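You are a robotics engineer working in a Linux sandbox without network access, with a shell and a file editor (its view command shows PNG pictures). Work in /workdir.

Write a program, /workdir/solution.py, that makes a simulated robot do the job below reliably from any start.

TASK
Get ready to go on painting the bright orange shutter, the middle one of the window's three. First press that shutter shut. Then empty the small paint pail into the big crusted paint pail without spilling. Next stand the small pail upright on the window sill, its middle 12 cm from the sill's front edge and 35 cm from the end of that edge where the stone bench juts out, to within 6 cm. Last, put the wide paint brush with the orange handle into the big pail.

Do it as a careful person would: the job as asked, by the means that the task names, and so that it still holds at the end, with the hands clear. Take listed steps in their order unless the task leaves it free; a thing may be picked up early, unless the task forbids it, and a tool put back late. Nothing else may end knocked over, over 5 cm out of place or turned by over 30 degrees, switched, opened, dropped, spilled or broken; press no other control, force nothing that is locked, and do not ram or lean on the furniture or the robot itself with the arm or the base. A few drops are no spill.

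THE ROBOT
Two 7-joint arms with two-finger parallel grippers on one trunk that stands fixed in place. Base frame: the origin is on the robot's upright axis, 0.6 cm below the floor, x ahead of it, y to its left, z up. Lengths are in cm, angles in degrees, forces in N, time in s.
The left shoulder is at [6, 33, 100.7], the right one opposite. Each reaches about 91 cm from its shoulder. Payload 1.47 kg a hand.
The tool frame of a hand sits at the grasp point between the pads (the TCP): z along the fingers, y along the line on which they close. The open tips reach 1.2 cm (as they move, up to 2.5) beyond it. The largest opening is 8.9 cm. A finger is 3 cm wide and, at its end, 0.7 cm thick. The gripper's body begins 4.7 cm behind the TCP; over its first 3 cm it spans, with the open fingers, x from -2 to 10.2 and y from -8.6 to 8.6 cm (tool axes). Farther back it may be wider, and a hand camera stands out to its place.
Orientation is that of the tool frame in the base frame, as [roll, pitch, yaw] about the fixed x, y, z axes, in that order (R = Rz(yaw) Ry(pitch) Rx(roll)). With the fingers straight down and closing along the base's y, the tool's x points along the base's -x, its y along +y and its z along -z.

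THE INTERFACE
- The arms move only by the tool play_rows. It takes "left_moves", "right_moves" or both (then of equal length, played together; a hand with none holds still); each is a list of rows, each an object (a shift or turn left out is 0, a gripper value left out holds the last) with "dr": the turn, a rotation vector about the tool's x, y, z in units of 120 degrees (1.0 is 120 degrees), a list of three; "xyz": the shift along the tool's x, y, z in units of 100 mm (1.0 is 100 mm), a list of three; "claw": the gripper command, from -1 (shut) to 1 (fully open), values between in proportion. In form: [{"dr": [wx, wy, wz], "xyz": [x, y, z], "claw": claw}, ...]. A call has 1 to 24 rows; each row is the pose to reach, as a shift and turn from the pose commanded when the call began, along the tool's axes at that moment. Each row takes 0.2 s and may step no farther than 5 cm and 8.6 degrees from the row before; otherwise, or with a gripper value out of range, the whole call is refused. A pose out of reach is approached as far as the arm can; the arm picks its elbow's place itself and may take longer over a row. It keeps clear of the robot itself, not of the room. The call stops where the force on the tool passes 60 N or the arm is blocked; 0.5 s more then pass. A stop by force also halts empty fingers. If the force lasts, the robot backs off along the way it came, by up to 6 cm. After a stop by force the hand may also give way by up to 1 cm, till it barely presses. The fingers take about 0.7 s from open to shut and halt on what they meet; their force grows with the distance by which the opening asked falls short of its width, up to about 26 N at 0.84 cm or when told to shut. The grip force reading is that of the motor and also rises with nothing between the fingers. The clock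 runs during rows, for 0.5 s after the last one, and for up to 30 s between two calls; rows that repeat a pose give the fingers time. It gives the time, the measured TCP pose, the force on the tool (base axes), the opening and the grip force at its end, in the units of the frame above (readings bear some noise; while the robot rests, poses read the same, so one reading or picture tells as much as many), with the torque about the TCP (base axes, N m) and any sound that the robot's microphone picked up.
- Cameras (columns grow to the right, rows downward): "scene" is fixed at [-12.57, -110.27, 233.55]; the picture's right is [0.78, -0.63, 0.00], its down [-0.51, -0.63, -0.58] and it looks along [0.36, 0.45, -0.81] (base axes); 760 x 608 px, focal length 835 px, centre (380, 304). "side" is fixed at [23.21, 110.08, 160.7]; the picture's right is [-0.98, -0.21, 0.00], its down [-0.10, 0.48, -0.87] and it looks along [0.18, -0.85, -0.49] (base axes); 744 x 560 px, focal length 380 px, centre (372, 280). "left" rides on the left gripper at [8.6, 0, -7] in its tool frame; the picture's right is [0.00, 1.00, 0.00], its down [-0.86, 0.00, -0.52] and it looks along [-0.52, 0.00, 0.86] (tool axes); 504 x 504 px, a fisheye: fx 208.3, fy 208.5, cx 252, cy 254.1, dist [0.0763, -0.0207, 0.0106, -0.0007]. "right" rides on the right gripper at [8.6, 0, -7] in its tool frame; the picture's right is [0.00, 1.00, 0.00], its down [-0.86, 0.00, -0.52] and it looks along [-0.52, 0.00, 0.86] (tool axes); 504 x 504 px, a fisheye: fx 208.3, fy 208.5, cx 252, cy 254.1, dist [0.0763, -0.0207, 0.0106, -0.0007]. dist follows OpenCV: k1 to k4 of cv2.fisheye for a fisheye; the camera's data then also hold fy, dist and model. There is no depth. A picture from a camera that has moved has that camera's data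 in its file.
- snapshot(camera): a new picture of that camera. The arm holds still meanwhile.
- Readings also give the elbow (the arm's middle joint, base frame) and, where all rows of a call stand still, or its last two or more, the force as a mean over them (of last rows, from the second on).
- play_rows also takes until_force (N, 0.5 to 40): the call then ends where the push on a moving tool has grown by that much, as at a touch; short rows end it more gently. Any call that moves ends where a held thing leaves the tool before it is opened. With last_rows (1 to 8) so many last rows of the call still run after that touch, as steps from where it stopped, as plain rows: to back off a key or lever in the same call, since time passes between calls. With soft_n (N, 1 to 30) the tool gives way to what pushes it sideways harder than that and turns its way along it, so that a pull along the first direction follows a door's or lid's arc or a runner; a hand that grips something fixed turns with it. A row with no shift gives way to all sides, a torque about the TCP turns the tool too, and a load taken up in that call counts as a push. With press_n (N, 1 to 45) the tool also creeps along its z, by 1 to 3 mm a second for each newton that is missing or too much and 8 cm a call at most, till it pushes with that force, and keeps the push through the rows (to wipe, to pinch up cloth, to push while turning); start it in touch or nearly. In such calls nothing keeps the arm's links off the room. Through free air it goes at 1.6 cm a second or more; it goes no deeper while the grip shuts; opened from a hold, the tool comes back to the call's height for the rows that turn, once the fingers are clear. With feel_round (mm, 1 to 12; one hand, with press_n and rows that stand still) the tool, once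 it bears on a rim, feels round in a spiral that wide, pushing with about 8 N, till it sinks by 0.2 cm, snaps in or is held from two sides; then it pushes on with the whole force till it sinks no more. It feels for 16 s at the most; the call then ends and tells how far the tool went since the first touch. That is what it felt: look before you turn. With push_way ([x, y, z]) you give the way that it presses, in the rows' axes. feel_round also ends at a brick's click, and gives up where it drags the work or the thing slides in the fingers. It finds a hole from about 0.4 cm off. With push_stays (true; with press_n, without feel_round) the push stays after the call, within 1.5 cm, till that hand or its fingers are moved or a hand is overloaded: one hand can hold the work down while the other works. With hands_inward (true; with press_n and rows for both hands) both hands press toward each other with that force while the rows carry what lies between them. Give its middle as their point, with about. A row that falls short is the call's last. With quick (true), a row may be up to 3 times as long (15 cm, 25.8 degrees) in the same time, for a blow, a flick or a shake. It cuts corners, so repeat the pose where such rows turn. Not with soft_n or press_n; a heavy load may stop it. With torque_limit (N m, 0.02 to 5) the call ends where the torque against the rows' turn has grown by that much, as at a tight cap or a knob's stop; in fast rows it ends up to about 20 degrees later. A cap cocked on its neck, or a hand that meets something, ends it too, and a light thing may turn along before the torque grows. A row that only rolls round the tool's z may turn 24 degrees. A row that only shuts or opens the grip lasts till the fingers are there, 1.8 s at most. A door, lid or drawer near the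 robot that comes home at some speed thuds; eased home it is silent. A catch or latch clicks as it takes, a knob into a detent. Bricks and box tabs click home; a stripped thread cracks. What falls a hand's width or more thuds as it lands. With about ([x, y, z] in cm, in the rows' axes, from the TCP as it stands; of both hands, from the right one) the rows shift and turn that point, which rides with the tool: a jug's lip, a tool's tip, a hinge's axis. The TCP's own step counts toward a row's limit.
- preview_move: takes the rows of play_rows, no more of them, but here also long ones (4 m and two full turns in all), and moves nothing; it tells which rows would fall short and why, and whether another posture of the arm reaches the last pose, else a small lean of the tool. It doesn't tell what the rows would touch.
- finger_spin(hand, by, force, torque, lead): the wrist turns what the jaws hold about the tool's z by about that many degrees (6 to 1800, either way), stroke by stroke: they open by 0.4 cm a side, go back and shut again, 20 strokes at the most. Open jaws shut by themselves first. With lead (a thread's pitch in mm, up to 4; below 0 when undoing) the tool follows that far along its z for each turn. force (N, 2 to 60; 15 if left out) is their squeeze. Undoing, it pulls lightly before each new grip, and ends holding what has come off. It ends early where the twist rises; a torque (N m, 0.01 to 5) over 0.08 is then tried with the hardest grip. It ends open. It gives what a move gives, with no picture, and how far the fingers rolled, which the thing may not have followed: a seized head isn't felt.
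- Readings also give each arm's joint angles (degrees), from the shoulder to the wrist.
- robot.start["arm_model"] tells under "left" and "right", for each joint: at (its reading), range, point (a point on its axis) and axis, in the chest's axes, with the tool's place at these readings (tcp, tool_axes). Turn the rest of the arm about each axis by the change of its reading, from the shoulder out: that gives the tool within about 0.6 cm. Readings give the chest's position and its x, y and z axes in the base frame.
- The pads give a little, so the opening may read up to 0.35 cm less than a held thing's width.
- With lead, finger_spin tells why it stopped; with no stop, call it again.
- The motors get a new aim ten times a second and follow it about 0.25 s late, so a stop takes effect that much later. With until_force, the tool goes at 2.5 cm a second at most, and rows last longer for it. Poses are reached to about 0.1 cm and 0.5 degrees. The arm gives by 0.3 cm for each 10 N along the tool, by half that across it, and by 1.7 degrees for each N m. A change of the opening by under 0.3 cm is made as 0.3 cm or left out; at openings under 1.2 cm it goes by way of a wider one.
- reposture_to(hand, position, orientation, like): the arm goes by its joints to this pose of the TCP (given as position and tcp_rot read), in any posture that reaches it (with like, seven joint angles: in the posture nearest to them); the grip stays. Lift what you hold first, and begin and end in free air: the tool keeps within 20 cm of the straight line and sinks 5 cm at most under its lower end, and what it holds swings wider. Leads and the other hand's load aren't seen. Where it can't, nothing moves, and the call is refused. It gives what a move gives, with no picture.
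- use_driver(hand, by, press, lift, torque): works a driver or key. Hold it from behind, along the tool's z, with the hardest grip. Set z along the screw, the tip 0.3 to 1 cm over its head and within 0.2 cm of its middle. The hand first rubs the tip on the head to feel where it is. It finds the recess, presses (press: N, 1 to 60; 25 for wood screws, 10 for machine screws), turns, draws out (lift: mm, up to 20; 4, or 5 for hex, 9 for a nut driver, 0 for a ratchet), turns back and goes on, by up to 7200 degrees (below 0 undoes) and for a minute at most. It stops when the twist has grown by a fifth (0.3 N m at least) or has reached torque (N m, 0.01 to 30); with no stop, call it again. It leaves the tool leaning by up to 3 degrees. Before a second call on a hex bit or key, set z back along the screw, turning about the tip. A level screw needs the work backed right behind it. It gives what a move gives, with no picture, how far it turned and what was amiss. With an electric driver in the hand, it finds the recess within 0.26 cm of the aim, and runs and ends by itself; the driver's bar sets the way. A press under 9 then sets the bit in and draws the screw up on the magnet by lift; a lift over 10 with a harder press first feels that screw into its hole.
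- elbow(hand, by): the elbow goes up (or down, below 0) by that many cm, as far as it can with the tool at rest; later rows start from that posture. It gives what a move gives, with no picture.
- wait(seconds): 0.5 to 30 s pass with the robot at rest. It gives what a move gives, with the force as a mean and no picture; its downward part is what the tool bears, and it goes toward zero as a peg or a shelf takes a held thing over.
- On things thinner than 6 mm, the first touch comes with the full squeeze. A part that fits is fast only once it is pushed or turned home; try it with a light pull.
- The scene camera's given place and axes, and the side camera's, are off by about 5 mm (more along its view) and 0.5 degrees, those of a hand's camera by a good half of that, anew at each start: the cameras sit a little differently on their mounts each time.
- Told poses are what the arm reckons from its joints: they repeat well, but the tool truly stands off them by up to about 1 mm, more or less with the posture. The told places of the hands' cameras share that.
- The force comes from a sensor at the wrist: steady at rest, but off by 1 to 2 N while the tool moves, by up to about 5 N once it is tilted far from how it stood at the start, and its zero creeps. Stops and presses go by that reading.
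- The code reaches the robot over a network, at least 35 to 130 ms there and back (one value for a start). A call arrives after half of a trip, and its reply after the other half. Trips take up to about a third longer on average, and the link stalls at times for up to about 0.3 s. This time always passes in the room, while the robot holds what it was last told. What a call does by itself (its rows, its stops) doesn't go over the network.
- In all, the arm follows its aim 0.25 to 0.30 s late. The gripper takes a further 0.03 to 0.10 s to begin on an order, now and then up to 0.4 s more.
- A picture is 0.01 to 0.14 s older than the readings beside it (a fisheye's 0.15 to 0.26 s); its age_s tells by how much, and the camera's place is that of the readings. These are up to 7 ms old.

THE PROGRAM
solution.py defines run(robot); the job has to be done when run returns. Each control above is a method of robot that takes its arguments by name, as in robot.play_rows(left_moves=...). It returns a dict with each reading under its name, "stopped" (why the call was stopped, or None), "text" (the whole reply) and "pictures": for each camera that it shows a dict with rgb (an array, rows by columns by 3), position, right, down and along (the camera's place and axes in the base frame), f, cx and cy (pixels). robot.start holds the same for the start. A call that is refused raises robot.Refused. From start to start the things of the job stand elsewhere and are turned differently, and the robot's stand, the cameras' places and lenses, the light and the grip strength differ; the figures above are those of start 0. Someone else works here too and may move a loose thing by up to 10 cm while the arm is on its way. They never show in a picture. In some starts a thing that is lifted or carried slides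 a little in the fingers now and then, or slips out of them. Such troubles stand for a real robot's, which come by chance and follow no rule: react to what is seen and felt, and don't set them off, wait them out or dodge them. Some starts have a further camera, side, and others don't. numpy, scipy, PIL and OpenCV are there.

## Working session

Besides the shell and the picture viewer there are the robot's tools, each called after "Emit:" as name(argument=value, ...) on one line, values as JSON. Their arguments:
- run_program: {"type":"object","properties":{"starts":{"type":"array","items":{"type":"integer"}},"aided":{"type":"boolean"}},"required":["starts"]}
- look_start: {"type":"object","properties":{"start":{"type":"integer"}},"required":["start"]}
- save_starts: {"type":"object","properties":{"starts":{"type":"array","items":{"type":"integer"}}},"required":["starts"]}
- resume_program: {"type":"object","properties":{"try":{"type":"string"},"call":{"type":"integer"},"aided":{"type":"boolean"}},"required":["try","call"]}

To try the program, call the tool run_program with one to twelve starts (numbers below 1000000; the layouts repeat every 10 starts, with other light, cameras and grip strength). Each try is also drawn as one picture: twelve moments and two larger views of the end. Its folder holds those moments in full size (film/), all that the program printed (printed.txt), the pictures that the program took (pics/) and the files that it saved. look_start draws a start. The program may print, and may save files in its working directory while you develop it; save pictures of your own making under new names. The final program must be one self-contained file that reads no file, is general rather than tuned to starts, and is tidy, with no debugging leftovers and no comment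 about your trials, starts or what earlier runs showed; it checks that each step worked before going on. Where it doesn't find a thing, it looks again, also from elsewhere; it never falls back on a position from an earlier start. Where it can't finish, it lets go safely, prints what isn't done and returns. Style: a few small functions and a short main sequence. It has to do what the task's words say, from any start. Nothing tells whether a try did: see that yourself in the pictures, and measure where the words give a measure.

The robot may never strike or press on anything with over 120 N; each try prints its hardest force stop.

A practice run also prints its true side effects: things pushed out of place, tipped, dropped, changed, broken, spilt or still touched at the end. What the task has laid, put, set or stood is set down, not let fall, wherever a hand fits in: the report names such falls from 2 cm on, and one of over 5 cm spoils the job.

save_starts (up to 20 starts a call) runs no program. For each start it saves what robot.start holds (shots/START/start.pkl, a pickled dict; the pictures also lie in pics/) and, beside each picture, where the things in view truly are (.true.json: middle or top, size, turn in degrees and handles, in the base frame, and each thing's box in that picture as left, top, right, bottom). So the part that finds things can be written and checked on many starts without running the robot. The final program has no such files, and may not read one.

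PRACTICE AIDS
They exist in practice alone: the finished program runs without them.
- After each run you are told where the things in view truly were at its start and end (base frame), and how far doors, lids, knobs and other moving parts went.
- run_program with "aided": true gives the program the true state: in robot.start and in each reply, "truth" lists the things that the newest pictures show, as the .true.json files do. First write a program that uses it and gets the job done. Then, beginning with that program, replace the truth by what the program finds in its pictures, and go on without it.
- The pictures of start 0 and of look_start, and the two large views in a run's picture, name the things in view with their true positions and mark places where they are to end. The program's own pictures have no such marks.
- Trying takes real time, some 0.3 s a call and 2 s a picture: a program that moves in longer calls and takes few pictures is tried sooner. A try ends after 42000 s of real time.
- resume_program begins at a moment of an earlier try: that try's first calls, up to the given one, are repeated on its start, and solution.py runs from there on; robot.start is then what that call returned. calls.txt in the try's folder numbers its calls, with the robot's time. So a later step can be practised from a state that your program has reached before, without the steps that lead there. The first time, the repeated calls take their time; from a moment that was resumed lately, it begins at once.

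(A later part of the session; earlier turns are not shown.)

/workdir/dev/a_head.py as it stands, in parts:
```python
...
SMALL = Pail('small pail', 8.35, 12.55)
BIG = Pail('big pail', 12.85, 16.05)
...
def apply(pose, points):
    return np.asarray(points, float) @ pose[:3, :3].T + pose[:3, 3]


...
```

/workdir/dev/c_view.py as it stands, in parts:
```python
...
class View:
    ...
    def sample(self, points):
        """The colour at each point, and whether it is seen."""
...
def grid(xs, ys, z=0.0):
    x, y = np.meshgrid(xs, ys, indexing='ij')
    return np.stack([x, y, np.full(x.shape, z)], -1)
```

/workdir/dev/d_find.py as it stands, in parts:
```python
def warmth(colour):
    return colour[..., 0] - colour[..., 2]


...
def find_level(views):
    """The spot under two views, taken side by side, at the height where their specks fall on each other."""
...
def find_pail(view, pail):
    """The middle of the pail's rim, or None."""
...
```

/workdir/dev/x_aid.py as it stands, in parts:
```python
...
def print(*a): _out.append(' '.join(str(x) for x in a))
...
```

Emit:
run_program(starts=[20,21,22,24,26,28,29,34], aided=true)

```text
start 20: the program ran to its end; ended at 23 s after 17 calls; force stops 0; side effects: none; picture: runs/009_start20/film.png
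truly, at the start (base frame, cm): orange shutter middle [60.7, -79.3, 129.8], turned to 13.0 degrees (shut 0.0, open 100.0); small paint pail middle [57.2, 27.8, 78.9], turned 40.0 degrees; crusted paint pail middle [55.2, -4.1, 80.7], turned 85.0 degrees; wide window sill top [58.0, 34.4, 72.6], turned -94.0 degrees; wide paint brush middle [42.9, -72.6, 73.5], turned 24.0 degrees
truly, at the end (base frame, cm): orange shutter middle [60.7, -79.3, 129.8], turned to 13.0 degrees (shut 0.0, open 100.0); small paint pail middle [57.2, 27.8, 78.9], turned 40.0 degrees; crusted paint pail middle [55.2, -4.1, 80.7], turned 85.0 degrees; wide window sill top [58.0, 34.4, 72.6], turned -94.0 degrees; wide paint brush middle [42.9, -72.6, 73.5], turned 24.0 degrees; water spray bottle trigger middle [68.2, 56.7, 90.7], turned to -0.0 degrees (shut 0.0, open 20.0)
truly, parts that move: orange shutter turns from 0 (shut) to 100 (open) degrees: 13 at the start, 13 to 13 on the way, 13 at the end; water spray bottle trigger turns from 0 (shut) to 20 (open) degrees: -0 at the start, -0 to -0 on the way, -0 at the end; bristles turns from 0 (shut) to 28 (open) degrees: 0.2 at the start, 0.2 to 0.2 on the way, 0.2 at the end
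[  4. -34.  10. 137.   1.  57.  13.]

start 21: the program ran to its end; ended at 25 s after 17 calls; force stops 0; side effects: none; picture: runs/009_start21/film.png
truly, at the start (base frame, cm): orange shutter middle [82.2, -65.8, 130.2], turned to 13.0 degrees (shut 0.0, open 100.0); small paint pail middle [66.7, 41.8, 79.3], turned 65.0 degrees; crusted paint pail middle [68.9, 6.2, 81.0], turned -79.0 degrees; wide window sill top [65.8, 46.8, 73.0], turned -88.0 degrees; wide paint brush middle [63.6, -61.3, 73.8], turned 30.0 degrees
truly, at the end (base frame, cm): orange shutter middle [82.2, -65.8, 130.2], turned to 13.0 degrees (shut 0.0, open 100.0); small paint pail middle [66.7, 41.8, 79.3], turned 65.0 degrees; crusted paint pail middle [68.9, 6.2, 81.0], turned -79.0 degrees; wide window sill top [65.8, 46.8, 73.0], turned -88.0 degrees; wide paint brush middle [63.6, -61.3, 73.8], turned 30.0 degrees; water spray bottle trigger middle [73.2, 70.1, 91.0], turned to -0.0 degrees (shut 0.0, open 20.0); water spray bottle middle [70.4, 69.0, 84.2], turned -158.0 degrees
truly, parts that move: orange shutter turns from 0 (shut) to 100 (open) degrees: 13 at the start, 13 to 13 on the way, 13 at the end; water spray bottle trigger turns from 0 (shut) to 20 (open) degrees: -0 at the start, -0 to -0 on the way, -0 at the end; bristles turns from 0 (shut) to 28 (open) degrees: 0.2 at the start, 0.2 to 0.2 on the way, 0.2 at the end
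[  7. -18. -12. 125.  -3.  53.  -3.]

start 22: the program ran to its end; ended at 23 s after 17 calls; force stops 0; side effects: none; picture: runs/009_start22/film.png
truly, at the start (base frame, cm): orange shutter middle [67.3, -74.2, 128.9], turned to 13.0 degrees (shut 0.0, open 100.0); small paint pail middle [57.0, 25.0, 77.9], turned 81.0 degrees; crusted paint pail middle [51.5, -4.6, 79.7], turned -87.0 degrees; wide window sill top [50.7, 38.3, 71.6], turned -87.0 degrees; wide paint brush middle [48.7, -69.8, 72.5], turned 31.0 degrees
truly, at the end (base frame, cm): orange shutter middle [67.3, -74.2, 128.9], turned to 13.0 degrees (shut 0.0, open 100.0); small paint pail middle [57.0, 25.0, 77.9], turned 81.0 degrees; crusted paint pail middle [51.5, -4.6, 79.7], turned -87.0 degrees; wide window sill top [50.7, 38.3, 71.6], turned -87.0 degrees; wide paint brush middle [48.7, -69.8, 72.5], turned 31.0 degrees
truly, parts that move: orange shutter turns from 0 (shut) to 100 (open) degrees: 13 at the start, 13 to 13 on the way, 13 at the end; water spray bottle trigger turns from 0 (shut) to 20 (open) degrees: -0 at the start, -0 to -0 on the way, -0 at the end
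[  4. -34.  14. 138.   2.  56.  16.]

start 24: the program ran to its end; ended at 23 s after 17 calls; force stops 0; side effects: none; picture: runs/009_start24/film.png
truly, at the start (base frame, cm): orange shutter middle [46.6, -55.3, 128.3], turned to 13.0 degrees (shut 0.0, open 100.0); small paint pail middle [45.3, 45.1, 77.3], turned 93.0 degrees; crusted paint pail middle [41.4, 9.2, 79.1], turned 30.0 degrees; wide window sill top [47.4, 58.4, 71.0], turned -96.0 degrees; wide paint brush middle [28.9, -48.0, 71.9], turned 22.0 degrees; dull red shutter middle [55.3, -13.7, 128.1], turned to 0.0 degrees (shut 0.0, open 100.0)
truly, at the end (base frame, cm): orange shutter middle [46.6, -55.3, 128.3], turned to 13.0 degrees (shut 0.0, open 100.0); small paint pail middle [45.3, 45.1, 77.3], turned 93.0 degrees; crusted paint pail middle [41.4, 9.2, 79.1], turned 30.0 degrees; wide window sill top [47.4, 58.4, 71.0], turned -96.0 degrees; wide paint brush middle [28.9, -48.0, 71.9], turned 22.0 degrees
truly, parts that move: orange shutter turns from 0 (shut) to 100 (open) degrees: 13 at the start, 13 to 13 on the way, 13 at the end; dull red shutter turns from 0 (shut) to 100 (open) degrees: 0 at the start, 0 to 0 on the way, 0 at the end; water spray bottle trigger turns from 0 (shut) to 20 (open) degrees: -0 at the start, -0 to -0 on the way, -0 at the end
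[ -4. -63. -13. 153.  -8.  70. -10.]

start 26: the program ran to its end; ended at 25 s after 17 calls; force stops 0; side effects: none; picture: runs/009_start26/film.png
truly, at the start (base frame, cm): orange shutter middle [60.7, -59.6, 128.5], turned to 13.0 degrees (shut 0.0, open 100.0); small paint pail middle [38.7, 39.6, 77.5], turned 52.0 degrees; crusted paint pail middle [46.1, 12.0, 79.3], turned -178.0 degrees; wide window sill top [42.4, 52.7, 71.3], turned -87.0 degrees; wide paint brush middle [42.1, -55.4, 72.1], turned 31.0 degrees
truly, at the end (base frame, cm): orange shutter middle [60.7, -59.6, 128.5], turned to 13.0 degrees (shut 0.0, open 100.0); small paint pail middle [38.7, 39.6, 77.5], turned 52.0 degrees; crusted paint pail middle [46.1, 12.0, 79.3], turned -178.0 degrees; wide window sill top [42.4, 52.7, 71.3], turned -87.0 degrees; wide paint brush middle [42.1, -55.4, 72.1], turned 31.0 degrees
truly, parts that move: orange shutter turns from 0 (shut) to 100 (open) degrees: 13 at the start, 13 to 13 on the way, 13 at the end; water spray bottle trigger turns from 0 (shut) to 20 (open) degrees: -0 at the start, -0 to -0 on the way, -0 at the end
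[ -1. -66.  -4. 155.  -2.  71.  -3.]

start 28: the program ran to its end; ended at 21 s after 17 calls; force stops 0; side effects: none; picture: runs/009_start28/film.png
truly, at the start (base frame, cm): orange shutter middle [46.8, -62.3, 128.8], turned to 13.0 degrees (shut 0.0, open 100.0); small paint pail middle [45.2, 44.2, 77.9], turned -6.0 degrees; crusted paint pail middle [39.9, 12.5, 79.6], turned -101.0 degrees; wide window sill top [46.5, 51.4, 71.6], turned -96.0 degrees; wide paint brush middle [29.0, -55.3, 72.4], turned 22.0 degrees; dull red shutter middle [55.1, -20.6, 128.7], turned to 0.0 degrees (shut 0.0, open 100.0)
truly, at the end (base frame, cm): orange shutter middle [46.8, -62.3, 128.8], turned to 13.0 degrees (shut 0.0, open 100.0); small paint pail middle [45.2, 44.2, 77.9], turned -6.0 degrees; crusted paint pail middle [39.9, 12.5, 79.6], turned -101.0 degrees; wide window sill top [46.5, 51.4, 71.6], turned -96.0 degrees; wide paint brush middle [29.0, -55.3, 72.4], turned 22.0 degrees; dull red shutter middle [55.1, -20.6, 128.7], turned to 0.0 degrees (shut 0.0, open 100.0); orange shutter foot bolt middle [42.0, -47.0, 79.9], slid to 0.0 (shut 2.5, open 0.0)
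truly, parts that move: orange shutter turns from 0 (shut) to 100 (open) degrees: 13 at the start, 13 to 13 on the way, 13 at the end; dull red shutter turns from 0 (shut) to 100 (open) degrees: 0 at the start, 0 to 0 on the way, 0 at the end; orange shutter foot bolt slides from 25 (shut) to 0 (open) mm: 0 at the start, 0 to 0 on the way, 0 at the end
[ -1. -42.  27. 111.  10.  89.  25.]

start 29: the program ran to its end; ended at 22 s after 17 calls; force stops 0; side effects: none; picture: runs/009_start29/film.png
truly, at the start (base frame, cm): orange shutter middle [60.6, -81.1, 129.5], turned to 13.0 degrees (shut 0.0, open 100.0); small paint pail middle [54.8, 22.1, 78.5], turned 85.0 degrees; crusted paint pail middle [51.1, -7.1, 80.3], turned -143.0 degrees; wide window sill top [49.4, 32.0, 72.3], turned -90.0 degrees; wide paint brush middle [42.3, -75.8, 73.1], turned 28.0 degrees; dull red shutter middle [64.9, -38.8, 129.3], turned to 0.0 degrees (shut 0.0, open 100.0)
truly, at the end (base frame, cm): orange shutter middle [60.6, -81.1, 129.5], turned to 13.0 degrees (shut 0.0, open 100.0); small paint pail middle [54.8, 22.1, 78.5], turned 85.0 degrees; crusted paint pail middle [51.1, -7.1, 80.3], turned -143.0 degrees; wide window sill top [49.4, 32.0, 72.3], turned -90.0 degrees; wide paint brush middle [42.3, -75.8, 73.1], turned 28.0 degrees; water spray bottle trigger middle [57.8, 55.0, 90.3], turned to -0.0 degrees (shut 0.0, open 20.0)
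truly, parts that move: orange shutter turns from 0 (shut) to 100 (open) degrees: 13 at the start, 13 to 13 on the way, 13 at the end; dull red shutter turns from 0 (shut) to 100 (open) degrees: 0 at the start, 0 to 0 on the way, 0 at the end; water spray bottle trigger turns from 0 (shut) to 20 (open) degrees: -0 at the start, -0 to -0 on the way, -0 at the end; bristles turns from 0 (shut) to 28 (open) degrees: 0.2 at the start, 0.2 to 0.2 on the way, 0.2 at the end
[  4. -36.  18. 138.   4.  59.  19.]

start 34: the program ran to its end; ended at 23 s after 17 calls; force stops 0; side effects: none; picture: runs/009_start34/film.png
truly, at the start (base frame, cm): orange shutter middle [46.6, -55.3, 128.3], turned to 13.0 degrees (shut 0.0, open 100.0); small paint pail middle [45.3, 45.1, 77.3], turned 93.0 degrees; crusted paint pail middle [41.4, 9.2, 79.1], turned 30.0 degrees; wide window sill top [47.4, 58.4, 71.0], turned -96.0 degrees; wide paint brush middle [28.9, -48.0, 71.9], turned 22.0 degrees; dull red shutter middle [55.3, -13.7, 128.1], turned to 0.0 degrees (shut 0.0, open 100.0)
truly, at the end (base frame, cm): orange shutter middle [46.6, -55.3, 128.3], turned to 13.0 degrees (shut 0.0, open 100.0); small paint pail middle [45.3, 45.1, 77.3], turned 93.0 degrees; crusted paint pail middle [41.4, 9.2, 79.1], turned 30.0 degrees; wide window sill top [47.4, 58.4, 71.0], turned -96.0 degrees; wide paint brush middle [28.9, -48.0, 71.9], turned 22.0 degrees
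truly, parts that move: orange shutter turns from 0 (shut) to 100 (open) degrees: 13 at the start, 13 to 13 on the way, 13 at the end; dull red shutter turns from 0 (shut) to 100 (open) degrees: 0 at the start, 0 to 0 on the way, 0 at the end; water spray bottle trigger turns from 0 (shut) to 20 (open) degrees: -0 at the start, -0 to -0 on the way, -0 at the end
[ -4. -62. -13. 153.  -8.  69. -10.]
```

```bash
cd /workdir && cat > v7.py <<'E'
from dv import *
ims=[]
for n,L,s,F in runs('009*'):
    V=[mkview(e,np.eye(4)) for e in L]
    print(n,[round(find_level([V[a],V[b]])[2,3]-F[2,3],2) for a,b in((0,1),(3,4))])
    if n[-2:] in('21','24','26','29'):
        P=grid(np.arange(35,-25,-.4),np.arange(25,-125,-.4))
        ims+=[rgb(*mkview(L[k],F).sample(P),1.2) for k in (0,1,3,4)]
tile(ims,4)
E
python3 v7.py
```

```text
009_start20 [np.float64(0.14), np.float64(0.1)]
009_start21 [np.float64(0.09), np.float64(-0.04)]
009_start22 [np.float64(0.32), np.float64(0.26)]
009_start24 [np.float64(0.08), np.float64(0.25)]
009_start26 [np.float64(-0.19), np.float64(-0.42)]
009_start28 [np.float64(0.25), np.float64(15.86)]
009_start29 [np.float64(0.42), np.float64(0.49)]
009_start34 [np.float64(-0.07), np.float64(-0.31)]
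```

View /workdir/v/m.png

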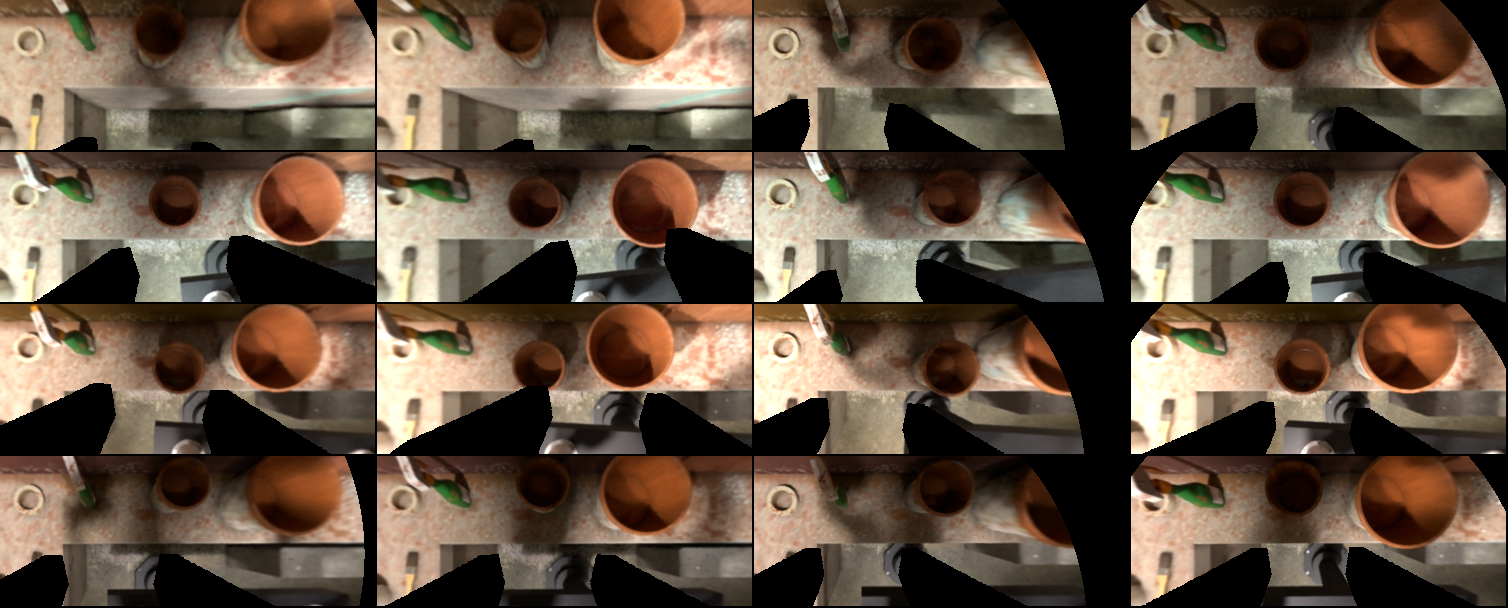

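```bash
cd /workdir && cat > v8.py <<'E'
from dv import *
ims=[]
for n,L,s,F in runs('009*'):
    out=[]
    for k,e in enumerate(L[:2]):
        v=mkview(e,F); where=lambda nm: apply(np.linalg.inv(F),e[2][nm]['centre'])[:2]
        for p,nm in((SMALL,'small paint pail'),(BIG,'crusted paint pail')):
            c=find_pail(v,p); out.append('%s%d %s/%.2f'%(nm[0],k,None if c is None else np.linalg.norm(c-where(nm)).round(1),find_pail.fit))
            if n[-2:]=='28' and p is SMALL:
                C,seen=v.sample(grid(np.arange(35,-10,-.2),np.arange(-20,-100,-.2),12.15)); im=rgb(C,seen)
                cv2.circle(im,(int((-20-c[1])*5),int((35-c[0])*5)),42,(0,255,255)); ims+=[im,grey(warmth(C)*seen,0,1.4)]
    print(n,out)
tile(ims,4)
E
python3 v8.py
```

```text
009_start20 ['s0 0.2/1.05', 'c0 1.8/0.94', 's1 0.3/1.11', 'c1 0.3/0.98']
009_start21 ['s0 0.3/1.11', 'c0 0.8/1.07', 's1 0.7/1.08', 'c1 0.7/1.03']
009_start22 ['s0 0.7/1.05', 'c0 1.1/1.03', 's1 0.2/0.95', 'c1 1.4/0.87']
009_start24 ['s0 0.3/1.15', 'c0 0.9/1.00', 's1 0.3/1.18', 'c1 0.7/0.91']
009_start26 ['s0 0.3/1.13', 'c0 0.9/0.95', 's1 0.5/0.92', 'c1 0.9/0.87']
009_start28 ['s0 0.4/1.16', 'c0 1.1/0.88', 's1 0.4/1.16', 'c1 1.0/0.83']
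009_start29 ['s0 0.4/1.21', 'c0 0.7/1.15', 's1 0.4/1.10', 'c1 0.6/1.18']
009_start34 ['s0 0.6/1.20', 'c0 1.5/0.99', 's1 0.4/1.17', 'c1 1.1/0.88']
```

View /workdir/v/m.png

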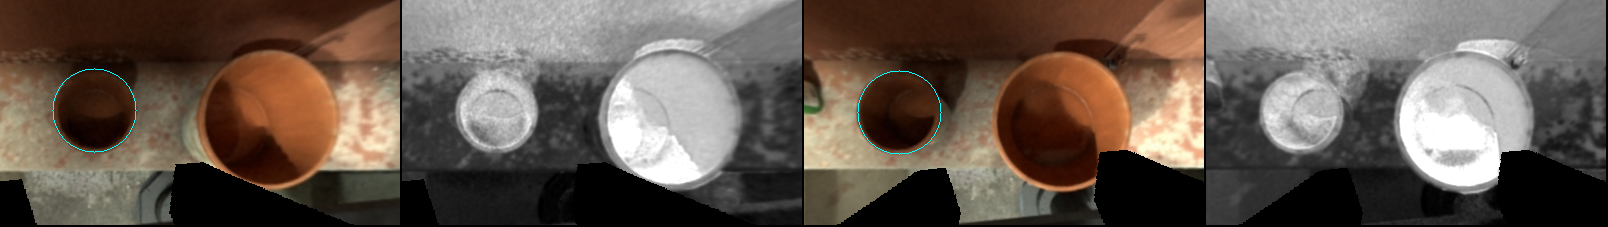

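```bash
cd /workdir && cat dev/a_head.py dev/b_robot.py dev/c_view.py
```

```text
"""Shut the orange shutter, empty the small pail into the big one, stand it on the sill, put the brush in."""
from collections import namedtuple

import cv2
import numpy as np
from scipy import ndimage, optimize
from scipy.spatial.transform import Rotation

# Lengths are in cm, angles in degrees and forces in N. Once the sill is found, all places are in its
# frame: x from the front edge to the wall, y along the edge with 0 at the bench, z up from its top.
GOAL = np.array([12.0, -35.0])
SILL_DEPTH = 28.0
SHUTTER_WIDTH = 36.0
Pail = namedtuple('Pail', 'name radius height')
SMALL = Pail('small pail', 8.35, 12.55)
BIG = Pail('big pail', 12.85, 16.05)
JAW_SPAN = 8.9
FINGER_OUTLINE = np.array([[x, y, z] for x in (-1.7, 1.7)
                           for y, z in ((-0.1, 2.4), (1.2, 2.4), (4.2, -3), (4.2, -4.7), (-0.1, -4.7))])
HAND_OUTLINE = np.array([[x, side * y, z] for x, y in ((-2, 7), (2, 7), (10.2, 2)) for side in (-1, 1)
                         for z in (-4.7, -8.5)] + [[0, -3.5, 2], [0, 3.5, 2]])


class Trouble(Exception):
    """A step cannot be finished."""


# ---------------------------------------------------------------- poses

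def sin(degrees):
    return np.sin(np.radians(degrees))


def cos(degrees):
    return np.cos(np.radians(degrees))


def bearing(vector):
    return np.degrees(np.arctan2(vector[1], vector[0]))


def shift(x=0.0, y=0.0, z=0.0):
    pose = np.eye(4)
    pose[:3, 3] = x, y, z
    return pose


def turn(axis, degrees):
    pose = np.eye(4)
    pose[:3, :3] = Rotation.from_euler(axis, degrees, degrees=True).as_matrix()
    return pose


def apply(pose, points):
    return np.asarray(points, float) @ pose[:3, :3].T + pose[:3, 3]


def rotvec(pose):
    return Rotation.from_matrix(pose[:3, :3]).as_rotvec(degrees=True)


def apart(a, b):
    """Distance and angle between two poses."""
    step = np.linalg.inv(a) @ b
    return np.linalg.norm(step[:3, 3]), np.linalg.norm(rotvec(step))


def facing(x, y, z, pitch=0.0, yaw=0.0):
    """The tool at a place, fingers down and swung forward by pitch, its camera on the far side."""
    return shift(x, y, z) @ turn('z', yaw) @ turn('y', -pitch) @ turn('x', 180)


def glide(start, end, cm=4.0, degrees=7.0, eased=False):
    """Poses from start to end, no more than cm and degrees apart."""
    distance, angle = apart(start, end)
    count = max(1, int(np.ceil((1.5 if eased else 1.0) * max(distance / cm, angle / degrees))))
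    step, poses = np.linalg.inv(start) @ end, []
    for share in np.arange(1, count + 1) / count:
        if eased:
            share = share * share * (3 - 2 * share)
        part = shift(*share * step[:3, 3])
        part[:3, :3] = Rotation.from_rotvec(share * rotvec(step), degrees=True).as_matrix()
        poses.append(start @ part)
    return poses


# ---------------------------------------------------------------- the robot

class Rig:
    """The robot, its newest readings, the working frame and where the things were last seen."""

    def __init__(self, robot):
        self.robot, self.reading, self.frame, self.seen = robot, robot.start, np.eye(4), {}
        self.left, self.right = Hand(self, 'left'), Hand(self, 'right')

    def call(self, control, **arguments):
        try:
            reply = getattr(self.robot, control)(**arguments)
        except self.robot.Refused as refusal:
            raise Trouble(f'{control} was refused: {refusal}') from refusal
        if 'left_position' in reply:
            self.reading = reply
        return reply


class Hand:
    """One arm. While it carries a thing, hold is the tool's pose in that thing's frame."""

    def __init__(self, rig, name):
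        self.rig, self.name, self.hold, self.tare = rig, name, None, 0.0

    def read(self, what):
        return np.array(self.rig.reading[f'{self.name}_{what}'], float)

    @property
    def pose(self):
        return np.linalg.inv(self.rig.frame) @ shift(*self.read('position')) @ turn('xyz', self.read('tcp_rot'))

    @property
    def shoulder(self):
        start = self.rig.robot.start
        place = np.add(start['chest position'], start['arm_model'][self.name]['point'][0])
        return apply(np.linalg.inv(self.rig.frame), place)[:2]

    @property
    def holding(self):
        return self.hold is not None and self.read('grip_width') > 0.25

    def rows(self, poses, opening=None):
        steps = np.linalg.inv(self.pose) @ np.array(poses)
        claw = {} if opening is None else {'claw': 2 * opening / JAW_SPAN - 1}
        return {f'{self.name}_moves': [dict(xyz=list(step[:3, 3] / 10), dr=list(rotvec(step) / 120), **claw)
                                       for step in steps]}

    def reaches(self, *poses):
        """Whether the arm can pass through these poses from where it is."""
        return f'{self.name} hand would fall short' not in self.rig.call('preview_move', **self.rows(poses))

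    def play(self, poses, opening=None, **options):
        """Play the poses as rows; tell why they stopped early, if they did."""
        for first in range(0, len(poses), 24):
            part = poses[first:first + 24]
            stopped = self.rig.call('play_rows', **self.rows(part, opening), **options)['stopped']
            if stopped:
                return stopped
            distance, angle = apart(self.pose, part[-1])
            if distance > 0.9 or angle > 1.5:
                raise Trouble(f'the {self.name} hand falls short of a pose')
        return None

    def go(self, *poses, opening=None, **pace):
        """Move through the poses in free air."""
        path = [row for start, end in zip((self.pose, *poses), poses) for row in glide(start, end, **pace)]
        stopped = self.play(path, opening)
        if stopped:
            raise Trouble(f'the {self.name} hand was stopped: {stopped}')

    def meets(self, pose, force, cm=0.4):
        """Creep toward the pose; tell whether something stopped the tool."""
        return bool(self.play(glide(self.pose, pose, cm), until_force=force))

    def grip(self, opening):
        self.play([self.pose] * 2, opening)
        return self.read('grip_width')

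    def load(self, seconds=0.6):
        """The weight that the hand bears, at rest."""
        self.rig.call('wait', seconds=seconds)
        return -self.read('mean force')[2] - self.tare

    def look(self):
        """A view from the hand's camera, once the arm has settled."""
        self.rig.call('wait', seconds=0.5)
        finger = FINGER_OUTLINE + [0, self.read('grip_width') / 2, 0]
        picture = self.rig.call('snapshot', camera=self.name)['pictures'][self.name]
        return View(picture, self.rig.frame, [apply(self.pose, finger * [1, side, 1]) for side in (-1, 1)])


# ---------------------------------------------------------------- pictures

class View:
    """A picture with its camera, placed in the working frame. Colours are logarithms, so shade drops out."""

    def __init__(self, picture, frame, in_the_way=()):
        self.picture = picture
        camera = np.eye(4)
        camera[:3] = np.column_stack([picture[key] for key in ('right', 'down', 'along', 'position')])
        self.to_camera = np.linalg.inv(camera) @ frame
        self.position = np.linalg.inv(self.to_camera)[:3, 3]
        self.colour = np.log(cv2.GaussianBlur(np.float32(picture['rgb']), (0, 0), 0.7) + 12)
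        self.clear = np.ones(self.colour.shape[:2], np.uint8)
        for corners in in_the_way:
            outline = np.int32(np.column_stack(self.project(corners)[:2]))
            cv2.fillConvexPoly(self.clear, cv2.convexHull(outline), 0)

    def project(self, points):
        """Column and row of each point, and whether it lies in the lens's free field."""
        lens = self.picture
        x, y, z = np.moveaxis(apply(self.to_camera, points), -1, 0)
        if lens.get('model') == 'fisheye':
            off_axis = np.hypot(x, y) + 1e-9
            angle = np.arctan2(off_axis, z)
            scale = angle * np.polyval([*lens['dist'][::-1], 1], angle ** 2) / off_axis
            in_field = (angle < 1.08) & (y * scale < 0.62)
        else:
            scale, in_field = 1 / np.maximum(z, 1), z > 1
        return lens['cx'] + lens['f'] * x * scale, lens['cy'] + lens.get('fy', lens['f']) * y * scale, in_field

    def sample(self, points):
        """The colour at each point, and whether it is seen."""
        *where, in_field = self.project(points)
        where = [np.float32(along).reshape(len(along), -1) for along in where]
        colour = cv2.remap(self.colour, *where, cv2.INTER_LINEAR, borderMode=cv2.BORDER_REPLICATE)
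        clear = cv2.remap(self.clear, *where, cv2.INTER_NEAREST)
        return colour.reshape(points.shape), in_field & (clear.reshape(in_field.shape) > 0)


def grid(xs, ys, z=0.0):
    x, y = np.meshgrid(xs, ys, indexing='ij')
    return np.stack([x, y, np.full(x.shape, z)], -1)
```

```bash
cd /workdir && cat dev/d_find.py
```

```text
def warmth(colour):
    return colour[..., 0] - colour[..., 2]


def edges(warm, light, cm):
    """Edge directions with strengths up to 1: signed for warmth, and at twice the angle, unsigned, for light."""
    def slope(image):
        slopes = [ndimage.gaussian_filter(image, max(0.2 / cm, 1), order=order) / cm for order in ((1, 0), (0, 1))]
        return np.array(slopes) / np.sqrt(slopes[0] ** 2 + slopes[1] ** 2 + 0.1 ** 2)

    x, y = slope(light)
    return np.dstack([*slope(warm), 0.7 * (x * x - y * y), 1.4 * x * y]).astype(np.float32)


def match(view, shape, size, height, xs, ys, headings=(0,)):
    """The place and heading on a level grid where an orange shape's outline fits best, and how well."""
    cm = xs[1] - xs[0]
    margin = int(size / cm) + 3
    padded = [along[0] + cm * np.arange(-margin, len(along) + margin) for along in (xs, ys)]
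    colour, seen = view.sample(grid(*padded, height))
    found = edges(warmth(colour), colour[..., 1], cm) * ndimage.binary_erosion(seen, iterations=2)[..., None]
    patch, fits = grid(*[cm * np.arange(-margin, margin + 1)] * 2), []
    for heading in headings:
        inside = np.clip(shape(*np.moveaxis(apply(turn('z', -heading), patch), -1, 0)[:2]) / cm + 0.5, 0, 1)
        wanted = edges(0.2 * inside, 0.2 * inside, cm)
        fits.append(cv2.matchTemplate(found, wanted, cv2.TM_CCORR) / (wanted ** 2).sum())
    k, i, j = np.unravel_index(np.argmax(fits), np.shape(fits))
    return xs[i], ys[j], headings[k], fits[k][i, j]


def around(middle, reach, step):
    return middle + np.arange(-reach, reach + step / 2, step)


# ---------------------------------------------------------------- finding things in pictures

def find_level(views):
    """The spot under two views, taken side by side, at the height where their specks fall on each other."""
    x, y, z = np.mean([view.position for view in views], axis=0)

    def agreement(height):
        points = grid(around(x + 15, 30, 0.5), around(y, 36, 0.5), height)
        (a, seen_a), (b, seen_b) = (view.sample(points) for view in views)
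        both = ndimage.binary_erosion(seen_a & seen_b, iterations=4)
        a, b = (ndimage.gaussian_filter(colour[..., 1], 1.3, order=(0, 2)) * both for colour in (a, b))
        alike = 2 * ndimage.gaussian_filter(a * b, 3) / (ndimage.gaussian_filter(a * a + b * b, 3) + 2e-5)
        return (np.maximum(alike, 0) ** 4).sum()

    rough = max(np.arange(z - 70, z - 30, 0.5), key=agreement)
    return shift(x, y, max(around(rough, 0.5, 0.1), key=agreement))


def rise(view, points, tint, width):
    """For each row of points, how much of it steps up in a tint from the rows before to the rows after."""
    colour, seen = view.sample(points)
    step = 2.5 * width * ndimage.gaussian_filter(colour @ tint, (width, 1), order=(1, 0), mode='nearest')
    return (np.tanh(step) * ndimage.minimum_filter1d(seen, 2 * width + 1, axis=0)).mean(axis=1)


def find_sill(views):
    """The sill's frame: its top is redder than what lies before its edges, and the wall behind is dark."""
    level, fits = find_level(views[-2:]), []
    across, along = np.arange(-20, 80, 0.25), np.arange(0, 90, 0.25)
    for yaw in around(0, 14, 0.25):
        points = apply(level @ turn('z', yaw), grid(across, around(-20, 50, 1)))
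        front = np.mean([rise(view, points, [12, -10, 0], 2) for view in views], axis=0)
        wall = np.mean([rise(view, points, [0, -0.5, -0.5], 20) for view in views], axis=0)
        both = np.maximum(front, 0) * np.interp(across + SILL_DEPTH - 5, across, wall, right=0)
        fits.append((both.max(), yaw, across[both.argmax()], both[abs(across - across[both.argmax()]) > 3].max()))
    fit, yaw, offset, rival = max(fits)
    edge = level @ turn('z', yaw) @ shift(offset)
    points = apply(edge, grid(np.arange(-14, -1, 0.5), along)).swapaxes(0, 1)
    bench = np.mean([rise(view, points, [8, -5, 0], 2) for view in views], axis=0)
    find_sill.fit = fit, rival, bench.max(), bench[abs(along - along[bench.argmax()]) > 3].max()
    return edge @ shift(0, along[bench.argmax()])


def find_pail(view, pail):
    """The middle of the pail's rim, or None."""
    def disc(x, y):
        return pail.radius - np.hypot(x, y)

    rim = view, disc, pail.radius, pail.height - 0.4
    x, y, _, fit = match(*rim, around(view.position[0] + 15, 40, 0.4), around(view.position[1], 70, 0.4))
    find_pail.fit = fit
    return np.array(match(*rim, around(x, 0.6, 0.15), around(y, 0.6, 0.15))[:2]) if fit > 0.58 else None


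def brush_shape(x, y):
    """How deep a point lies in the brush's handle or in its bristles, which point along x."""
    half_width = np.interp(x, [-10.1, -9.3, -6.3, -0.3, 2.5, 3.5], [0.3, 1.0, 1.27, 1.0, 1.15, 2.8])
    return np.minimum(half_width - abs(y), np.maximum(7.8 - abs(x + 2.3), 2.7 - abs(x - 11.3)))


def fit_brush(view, near, needed):
    """The pose of the brush if it lies close to the given one, or None."""
    x, y, heading, fit = match(view, brush_shape, 15, 1.3, around(near[0, 3], 1.5, 0.15),
                               around(near[1, 3], 1.5, 0.15), around(bearing(near[:2, 0]), 3, 1))
    fit_brush.fit = fit
    return shift(x, y) @ turn('z', heading) if fit > needed else None


def find_brush(view):
    """The pose of the brush wherever it lies on the sill, or None."""
    x, y, heading, _ = match(view, brush_shape, 15, 1.3, np.arange(-3, SILL_DEPTH, 0.3),
                             around(view.position[1], 30, 0.3), range(-180, 180, 4))
    return fit_brush(view, shift(x, y) @ turn('z', heading), 0.62)


def find_shutter(view, end):
    """Where the most orange shutter short of y = end is hinged and how far it stands open, or None."""
    hinges, angles = np.arange(end - 120, end - SHUTTER_WIDTH), np.arange(-2, 40.0)
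    hinge, angle, face, out = np.meshgrid(hinges, angles, around(SILL_DEPTH + 0.5, 3, 0.6),
                                          np.linspace(0.5, SHUTTER_WIDTH - 0.5, 18), indexing='ij')

    def strip(before, height):
        colour, seen = view.sample(np.stack([face - out * sin(angle) - before, hinge + out * cos(angle),
                                             np.full(out.shape, height)], -1))
        return np.where(seen, warmth(colour), np.nan).mean(-1)

    foot = strip(0, 0.9) - strip(0.5, 0)
    best = np.unravel_index(np.argmax(np.nan_to_num(foot + strip(0, 4), nan=-9)), foot.shape)
    fit = np.nan_to_num(foot + strip(0, 4), nan=-9); find_shutter.fit = foot[best], face[best][0], fit[best], fit[abs(hinges-hinges[best[0]]) > 15].max()
    return (hinges[best[0]], angles[best[1]]) if foot[best] > 0.1 else None
```

```bash
cd /workdir && cat dev/e_steps.py
```

```text
# ---------------------------------------------------------------- looking for things

def seek(hand, name, find, outlooks):
    """Look from one pose after another till the thing is found."""
    for pose in outlooks:
        if apart(hand.pose, pose)[0] > 0.5:
            if not hand.reaches(pose):
                continue
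            hand.go(pose)
        place = find(hand.look())
        if place is not None:
            hand.rig.seen[name] = place
            return place
    raise Trouble(f'the {name} is not to be seen')


def seek_small_pail(hand):
    x, y = hand.rig.seen[SMALL.name]
    outlooks = [facing(x - 8, y + aside, height, 15) for aside, height in ((0, 30), (-10, 36), (10, 36))]
    return seek(hand, SMALL.name, lambda view: find_pail([view], SMALL), outlooks)


def seek_big_pail(hand):
    """Watch the big pail from beside it, out of the other hand's way."""
    x, y = hand.rig.seen[BIG.name]
    outlooks = [facing(x - 10, y - 30, 38, 40, 55), facing(x - 6, y - 38, 44, 45, 70)]
    return seek(hand, BIG.name, lambda view: find_pail([view], BIG), outlooks)


def seek_shutter(hand):
    rig = hand.rig
    middle = rig.seen['shutter'][0] + SHUTTER_WIDTH / 2 if 'shutter' in rig.seen else hand.shoulder[1] - 30
    return seek(hand, 'shutter', find_shutter, [facing(0, middle + aside, 36, 42) for aside in (0, -15, 15, -30)])


def seek_brush(hand):
    seen = hand.rig.seen
    first = seen['brush'][1, 3] if 'brush' in seen else seen['shutter'][0] + SHUTTER_WIDTH / 2
    along = [first, *np.arange(seen[BIG.name][1] - 25, seen['shutter'][0] - 10, -22)]
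    return seek(hand, 'brush', find_brush, [facing(5, y, 28, 22) for y in along])


def unfold_arms(rig):
    """Bring both elbows up and turn the cameras toward the wall, which leaves the wrists room to turn."""
    to_sill = np.linalg.inv(rig.frame)
    rig.right.go(shift(-6) @ rig.right.pose)
    for hand, place, pitch, swing in ((rig.left, [31, 33, 116], 10, 0), (rig.right, [20, -58, 116], 20, -70)):
        orientation = Rotation.from_matrix(facing(*place, pitch)[:3, :3]).as_euler('xyz', degrees=True)
        rig.call('reposture_to', hand=hand.name, position=place, orientation=list(orientation),
                 like=[swing, -40, 0, 120, 0, 90, swing])


# ---------------------------------------------------------------- the shutter

def shut_shutter(rig):
    hand = rig.right
    seek_shutter(hand)
    hinge, angle = seek_shutter(hand)
    lever = 22.0
    before = facing(SILL_DEPTH - 10 - lever * sin(angle) / cos(angle), hinge + lever, 38, 70)
    hand.go(before, opening=0)
    home = hand.meets(facing(SILL_DEPTH + 2, hinge + lever, 38, 70), 15, cm=1)
    hand.go(before, opening=JAW_SPAN)
    if not home or seek_shutter(hand)[1] > 3:
        raise Trouble('the shutter still stands ajar')


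# ---------------------------------------------------------------- the small pail

def pail_hold(lean):
    """The tool's pose on the pail's sloping wall, from the rim's middle with x toward the lip."""
    on_wall = shift(-7.7, 0, -0.65) @ turn('y', -15) @ turn('z', -90)
    return on_wall @ facing(-1.4 * sin(lean), 0, 0, lean) @ shift(z=2.15)


def clearance(pose, big):
    """How far a hand in this pose keeps from the wall and from the big pail."""
    x, y, z = apply(pose, HAND_OUTLINE).T
    from_pail = np.maximum(np.hypot(x - big[0], y - big[1]) - BIG.radius, z - BIG.height)
    return min(from_pail.min(), SILL_DEPTH - x.max())


def rim_pose(hand, place, hold):
    """A free pose for the hand on the small pail as it stands at a place."""
    big = hand.rig.seen[BIG.name]
    poses = [shift(*place, SMALL.height) @ turn('z', heading) @ hold
             for heading in (75, 60, 90, 45, 105, 30, 120, 15, 135, 0, -15)]
    for pose in sorted(poses, key=lambda pose: -min(clearance(pose, big), 2.5)):
        if clearance(pose, big) > 0.5 and hand.reaches(pose @ shift(z=-9), pose):
            return pose
    raise Trouble('there is no room for the hand at the small pail')


def wrist_lean(hand, big):
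    """The farther off the big pail, the more the hand leans back toward its shoulder."""
    return np.clip(1.7 * (np.linalg.norm(big - hand.shoulder) - 58), 0, 40)


def take_pail(rig):
    hand = rig.left
    place = seek_small_pail(hand)
    for _ in range(4):
        hold = pail_hold(wrist_lean(hand, seek_big_pail(rig.right)))
        pose = rim_pose(hand, place, hold)
        hand.go(pose @ shift(z=-10), opening=4.6)
        hand.tare += hand.load()
        closer = find_pail([hand.look()], SMALL)
        if closer is not None and np.linalg.norm(closer - place) < 1:
            pose = shift(*closer - place) @ pose
            break
        place = seek_small_pail(hand)
    else:
        raise Trouble('the small pail does not stay where it was seen')
    if hand.meets(pose, 5, cm=1) or not 0.4 < hand.grip(0) < 2.2:
        raise Trouble("the fingers missed the small pail's rim")
    hand.hold = hold
    hand.go(shift(z=3) @ pose, cm=1, eased=True)
    if hand.load() < 0.4 or not hand.holding:
        raise Trouble('the small pail did not come up')


def pouring(big, tilt, hold):
    """The hand's pose with the small pail tilted about its lip over the big pail."""
    lean = np.degrees(np.arcsin(-hold[1, 2]))
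    ahead = np.interp(tilt, [0, 25, 50, 90], [12, 4, 1, 0])
    height = BIG.height + max(3.5, SMALL.height * cos(tilt) - 1.2 * sin(tilt) + 3.5)
    lip = shift(min(big[0] - 1.5, 11), big[1], height) @ turn('z', 90 - max(lean, 6)) @ shift(ahead)
    return lip @ turn('y', tilt) @ shift(-7.7) @ hold


def empty_pail(rig):
    hand = rig.left
    if not hand.holding:
        take_pail(rig)
    big = rig.seen[BIG.name]
    hand.go(shift(z=pouring(big, 0, hand.hold)[2, 3] - hand.pose[2, 3]) @ hand.pose, cm=2.5, eased=True)
    for start, end in ((0, 25), (25, 120)):
        big = seek_big_pail(rig.right)
        hand.go(pouring(big, start, hand.hold), cm=2, degrees=4, eased=True)
        hand.go(*[pouring(big, tilt, hand.hold) for tilt in np.arange(start, end, 1.25) + 1.25])
    hand.load(3)
    hand.go(*[pouring(big, tilt, hand.hold) for tilt in range(115, -1, -5)])
    if hand.load() > 2.6:
        raise Trouble('the small pail still weighs too much to be empty')


def stand_pail(rig):
    hand = rig.left
    if not hand.holding:
        take_pail(rig)
    seek_big_pail(rig.right)
    pose = rim_pose(hand, GOAL, hand.hold)
    above = shift(z=BIG.height + 3.5) @ pose
    hand.go(shift(z=above[2, 3] - hand.pose[2, 3]) @ hand.pose, above, shift(z=3) @ pose)
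    if not hand.meets(shift(z=-2) @ pose, 3):
        raise Trouble('the small pail did not meet the sill')
    hand.grip(4.6)
    hand.hold, rig.seen[SMALL.name] = None, GOAL
    hand.go(hand.pose @ shift(z=-10), cm=2)
    if np.linalg.norm(seek_small_pail(hand) - GOAL) > 3:
        raise Trouble('the small pail stands off its place')


# ---------------------------------------------------------------- the brush

def brush_hold(pitch):
    """The tool's pose on the handle, from the sill under the brush with x toward the bristles."""
    return facing(0.2, 0, 0.2, pitch) @ shift(1.5, 0, -2.35)


def leaning(hand, big, raised=0.0):
    """The brush's pose as it leans in the big pail, its handle toward the hand's shoulder."""
    heading = 50
    return shift(*big, 1.2 + raised) @ turn('z', heading) @ shift(6.0) @ turn('y', 46) @ shift(-14.3)


def take_brush(rig):
    hand = rig.right
    brush = seek_brush(hand)
    for _ in range(4):
        steepest = np.interp(np.linalg.norm(brush[:2, 3] - hand.shoulder), [30, 62], [40, 62])
        for pitch in steepest - np.array([0, 12, 24, 36]):
            pose = brush @ brush_hold(pitch)
            if hand.reaches(shift(z=8) @ pose, pose):
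                break
        hand.go(shift(z=8) @ pose, opening=5.5)
        hand.tare += hand.load()
        closer = find_brush(hand.look())
        if closer is not None and apart(closer, brush)[0] < 1.2:
            brush = closer
            break
        brush = seek_brush(hand)
    pose = brush @ brush_hold(pitch)
    if hand.meets(shift(z=2) @ pose, 5, cm=1) or not hand.meets(shift(z=-2) @ pose, 3, cm=0.3):
        raise Trouble('the fingers did not meet the sill beside the handle')
    hand.go(shift(z=0.15) @ hand.pose)
    if not 1.6 < hand.grip(0) < 3.2:
        raise Trouble("the fingers missed the brush's handle")
    hand.hold = brush_hold(pitch)
    hand.go(shift(z=4) @ hand.pose, cm=1.5)
    hand.load()


def put_brush(rig):
    hand = rig.right
    big = seek_big_pail(hand)
    take_brush(rig)
    brush = hand.pose @ np.linalg.inv(hand.hold)
    hand.go(shift(8, brush[1, 3], 30) @ turn('z', bearing(brush[:2, 0])) @ turn('y', 46) @ hand.hold)
    for _ in range(3):
        hand.go(leaning(hand, big, 19) @ hand.hold)
        big, before = find_pail([hand.look()], BIG), big
        if np.linalg.norm(big - before) < 1:
            break
    hand.go(leaning(hand, big, 19) @ hand.hold)
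    hand.meets(leaning(hand, big, -0.5) @ hand.hold, 2.5)
    if apart(hand.pose, leaning(hand, big) @ hand.hold)[0] > 3:
        raise Trouble('the brush met something on its way into the pail')
    hand.grip(4.2)
    hand.hold = None
    hand.go(hand.pose @ shift(1, 0, -6), cm=1.5)
    hand.go(shift(z=13) @ hand.pose)
    hand.grip(JAW_SPAN)
    hand.look()
```

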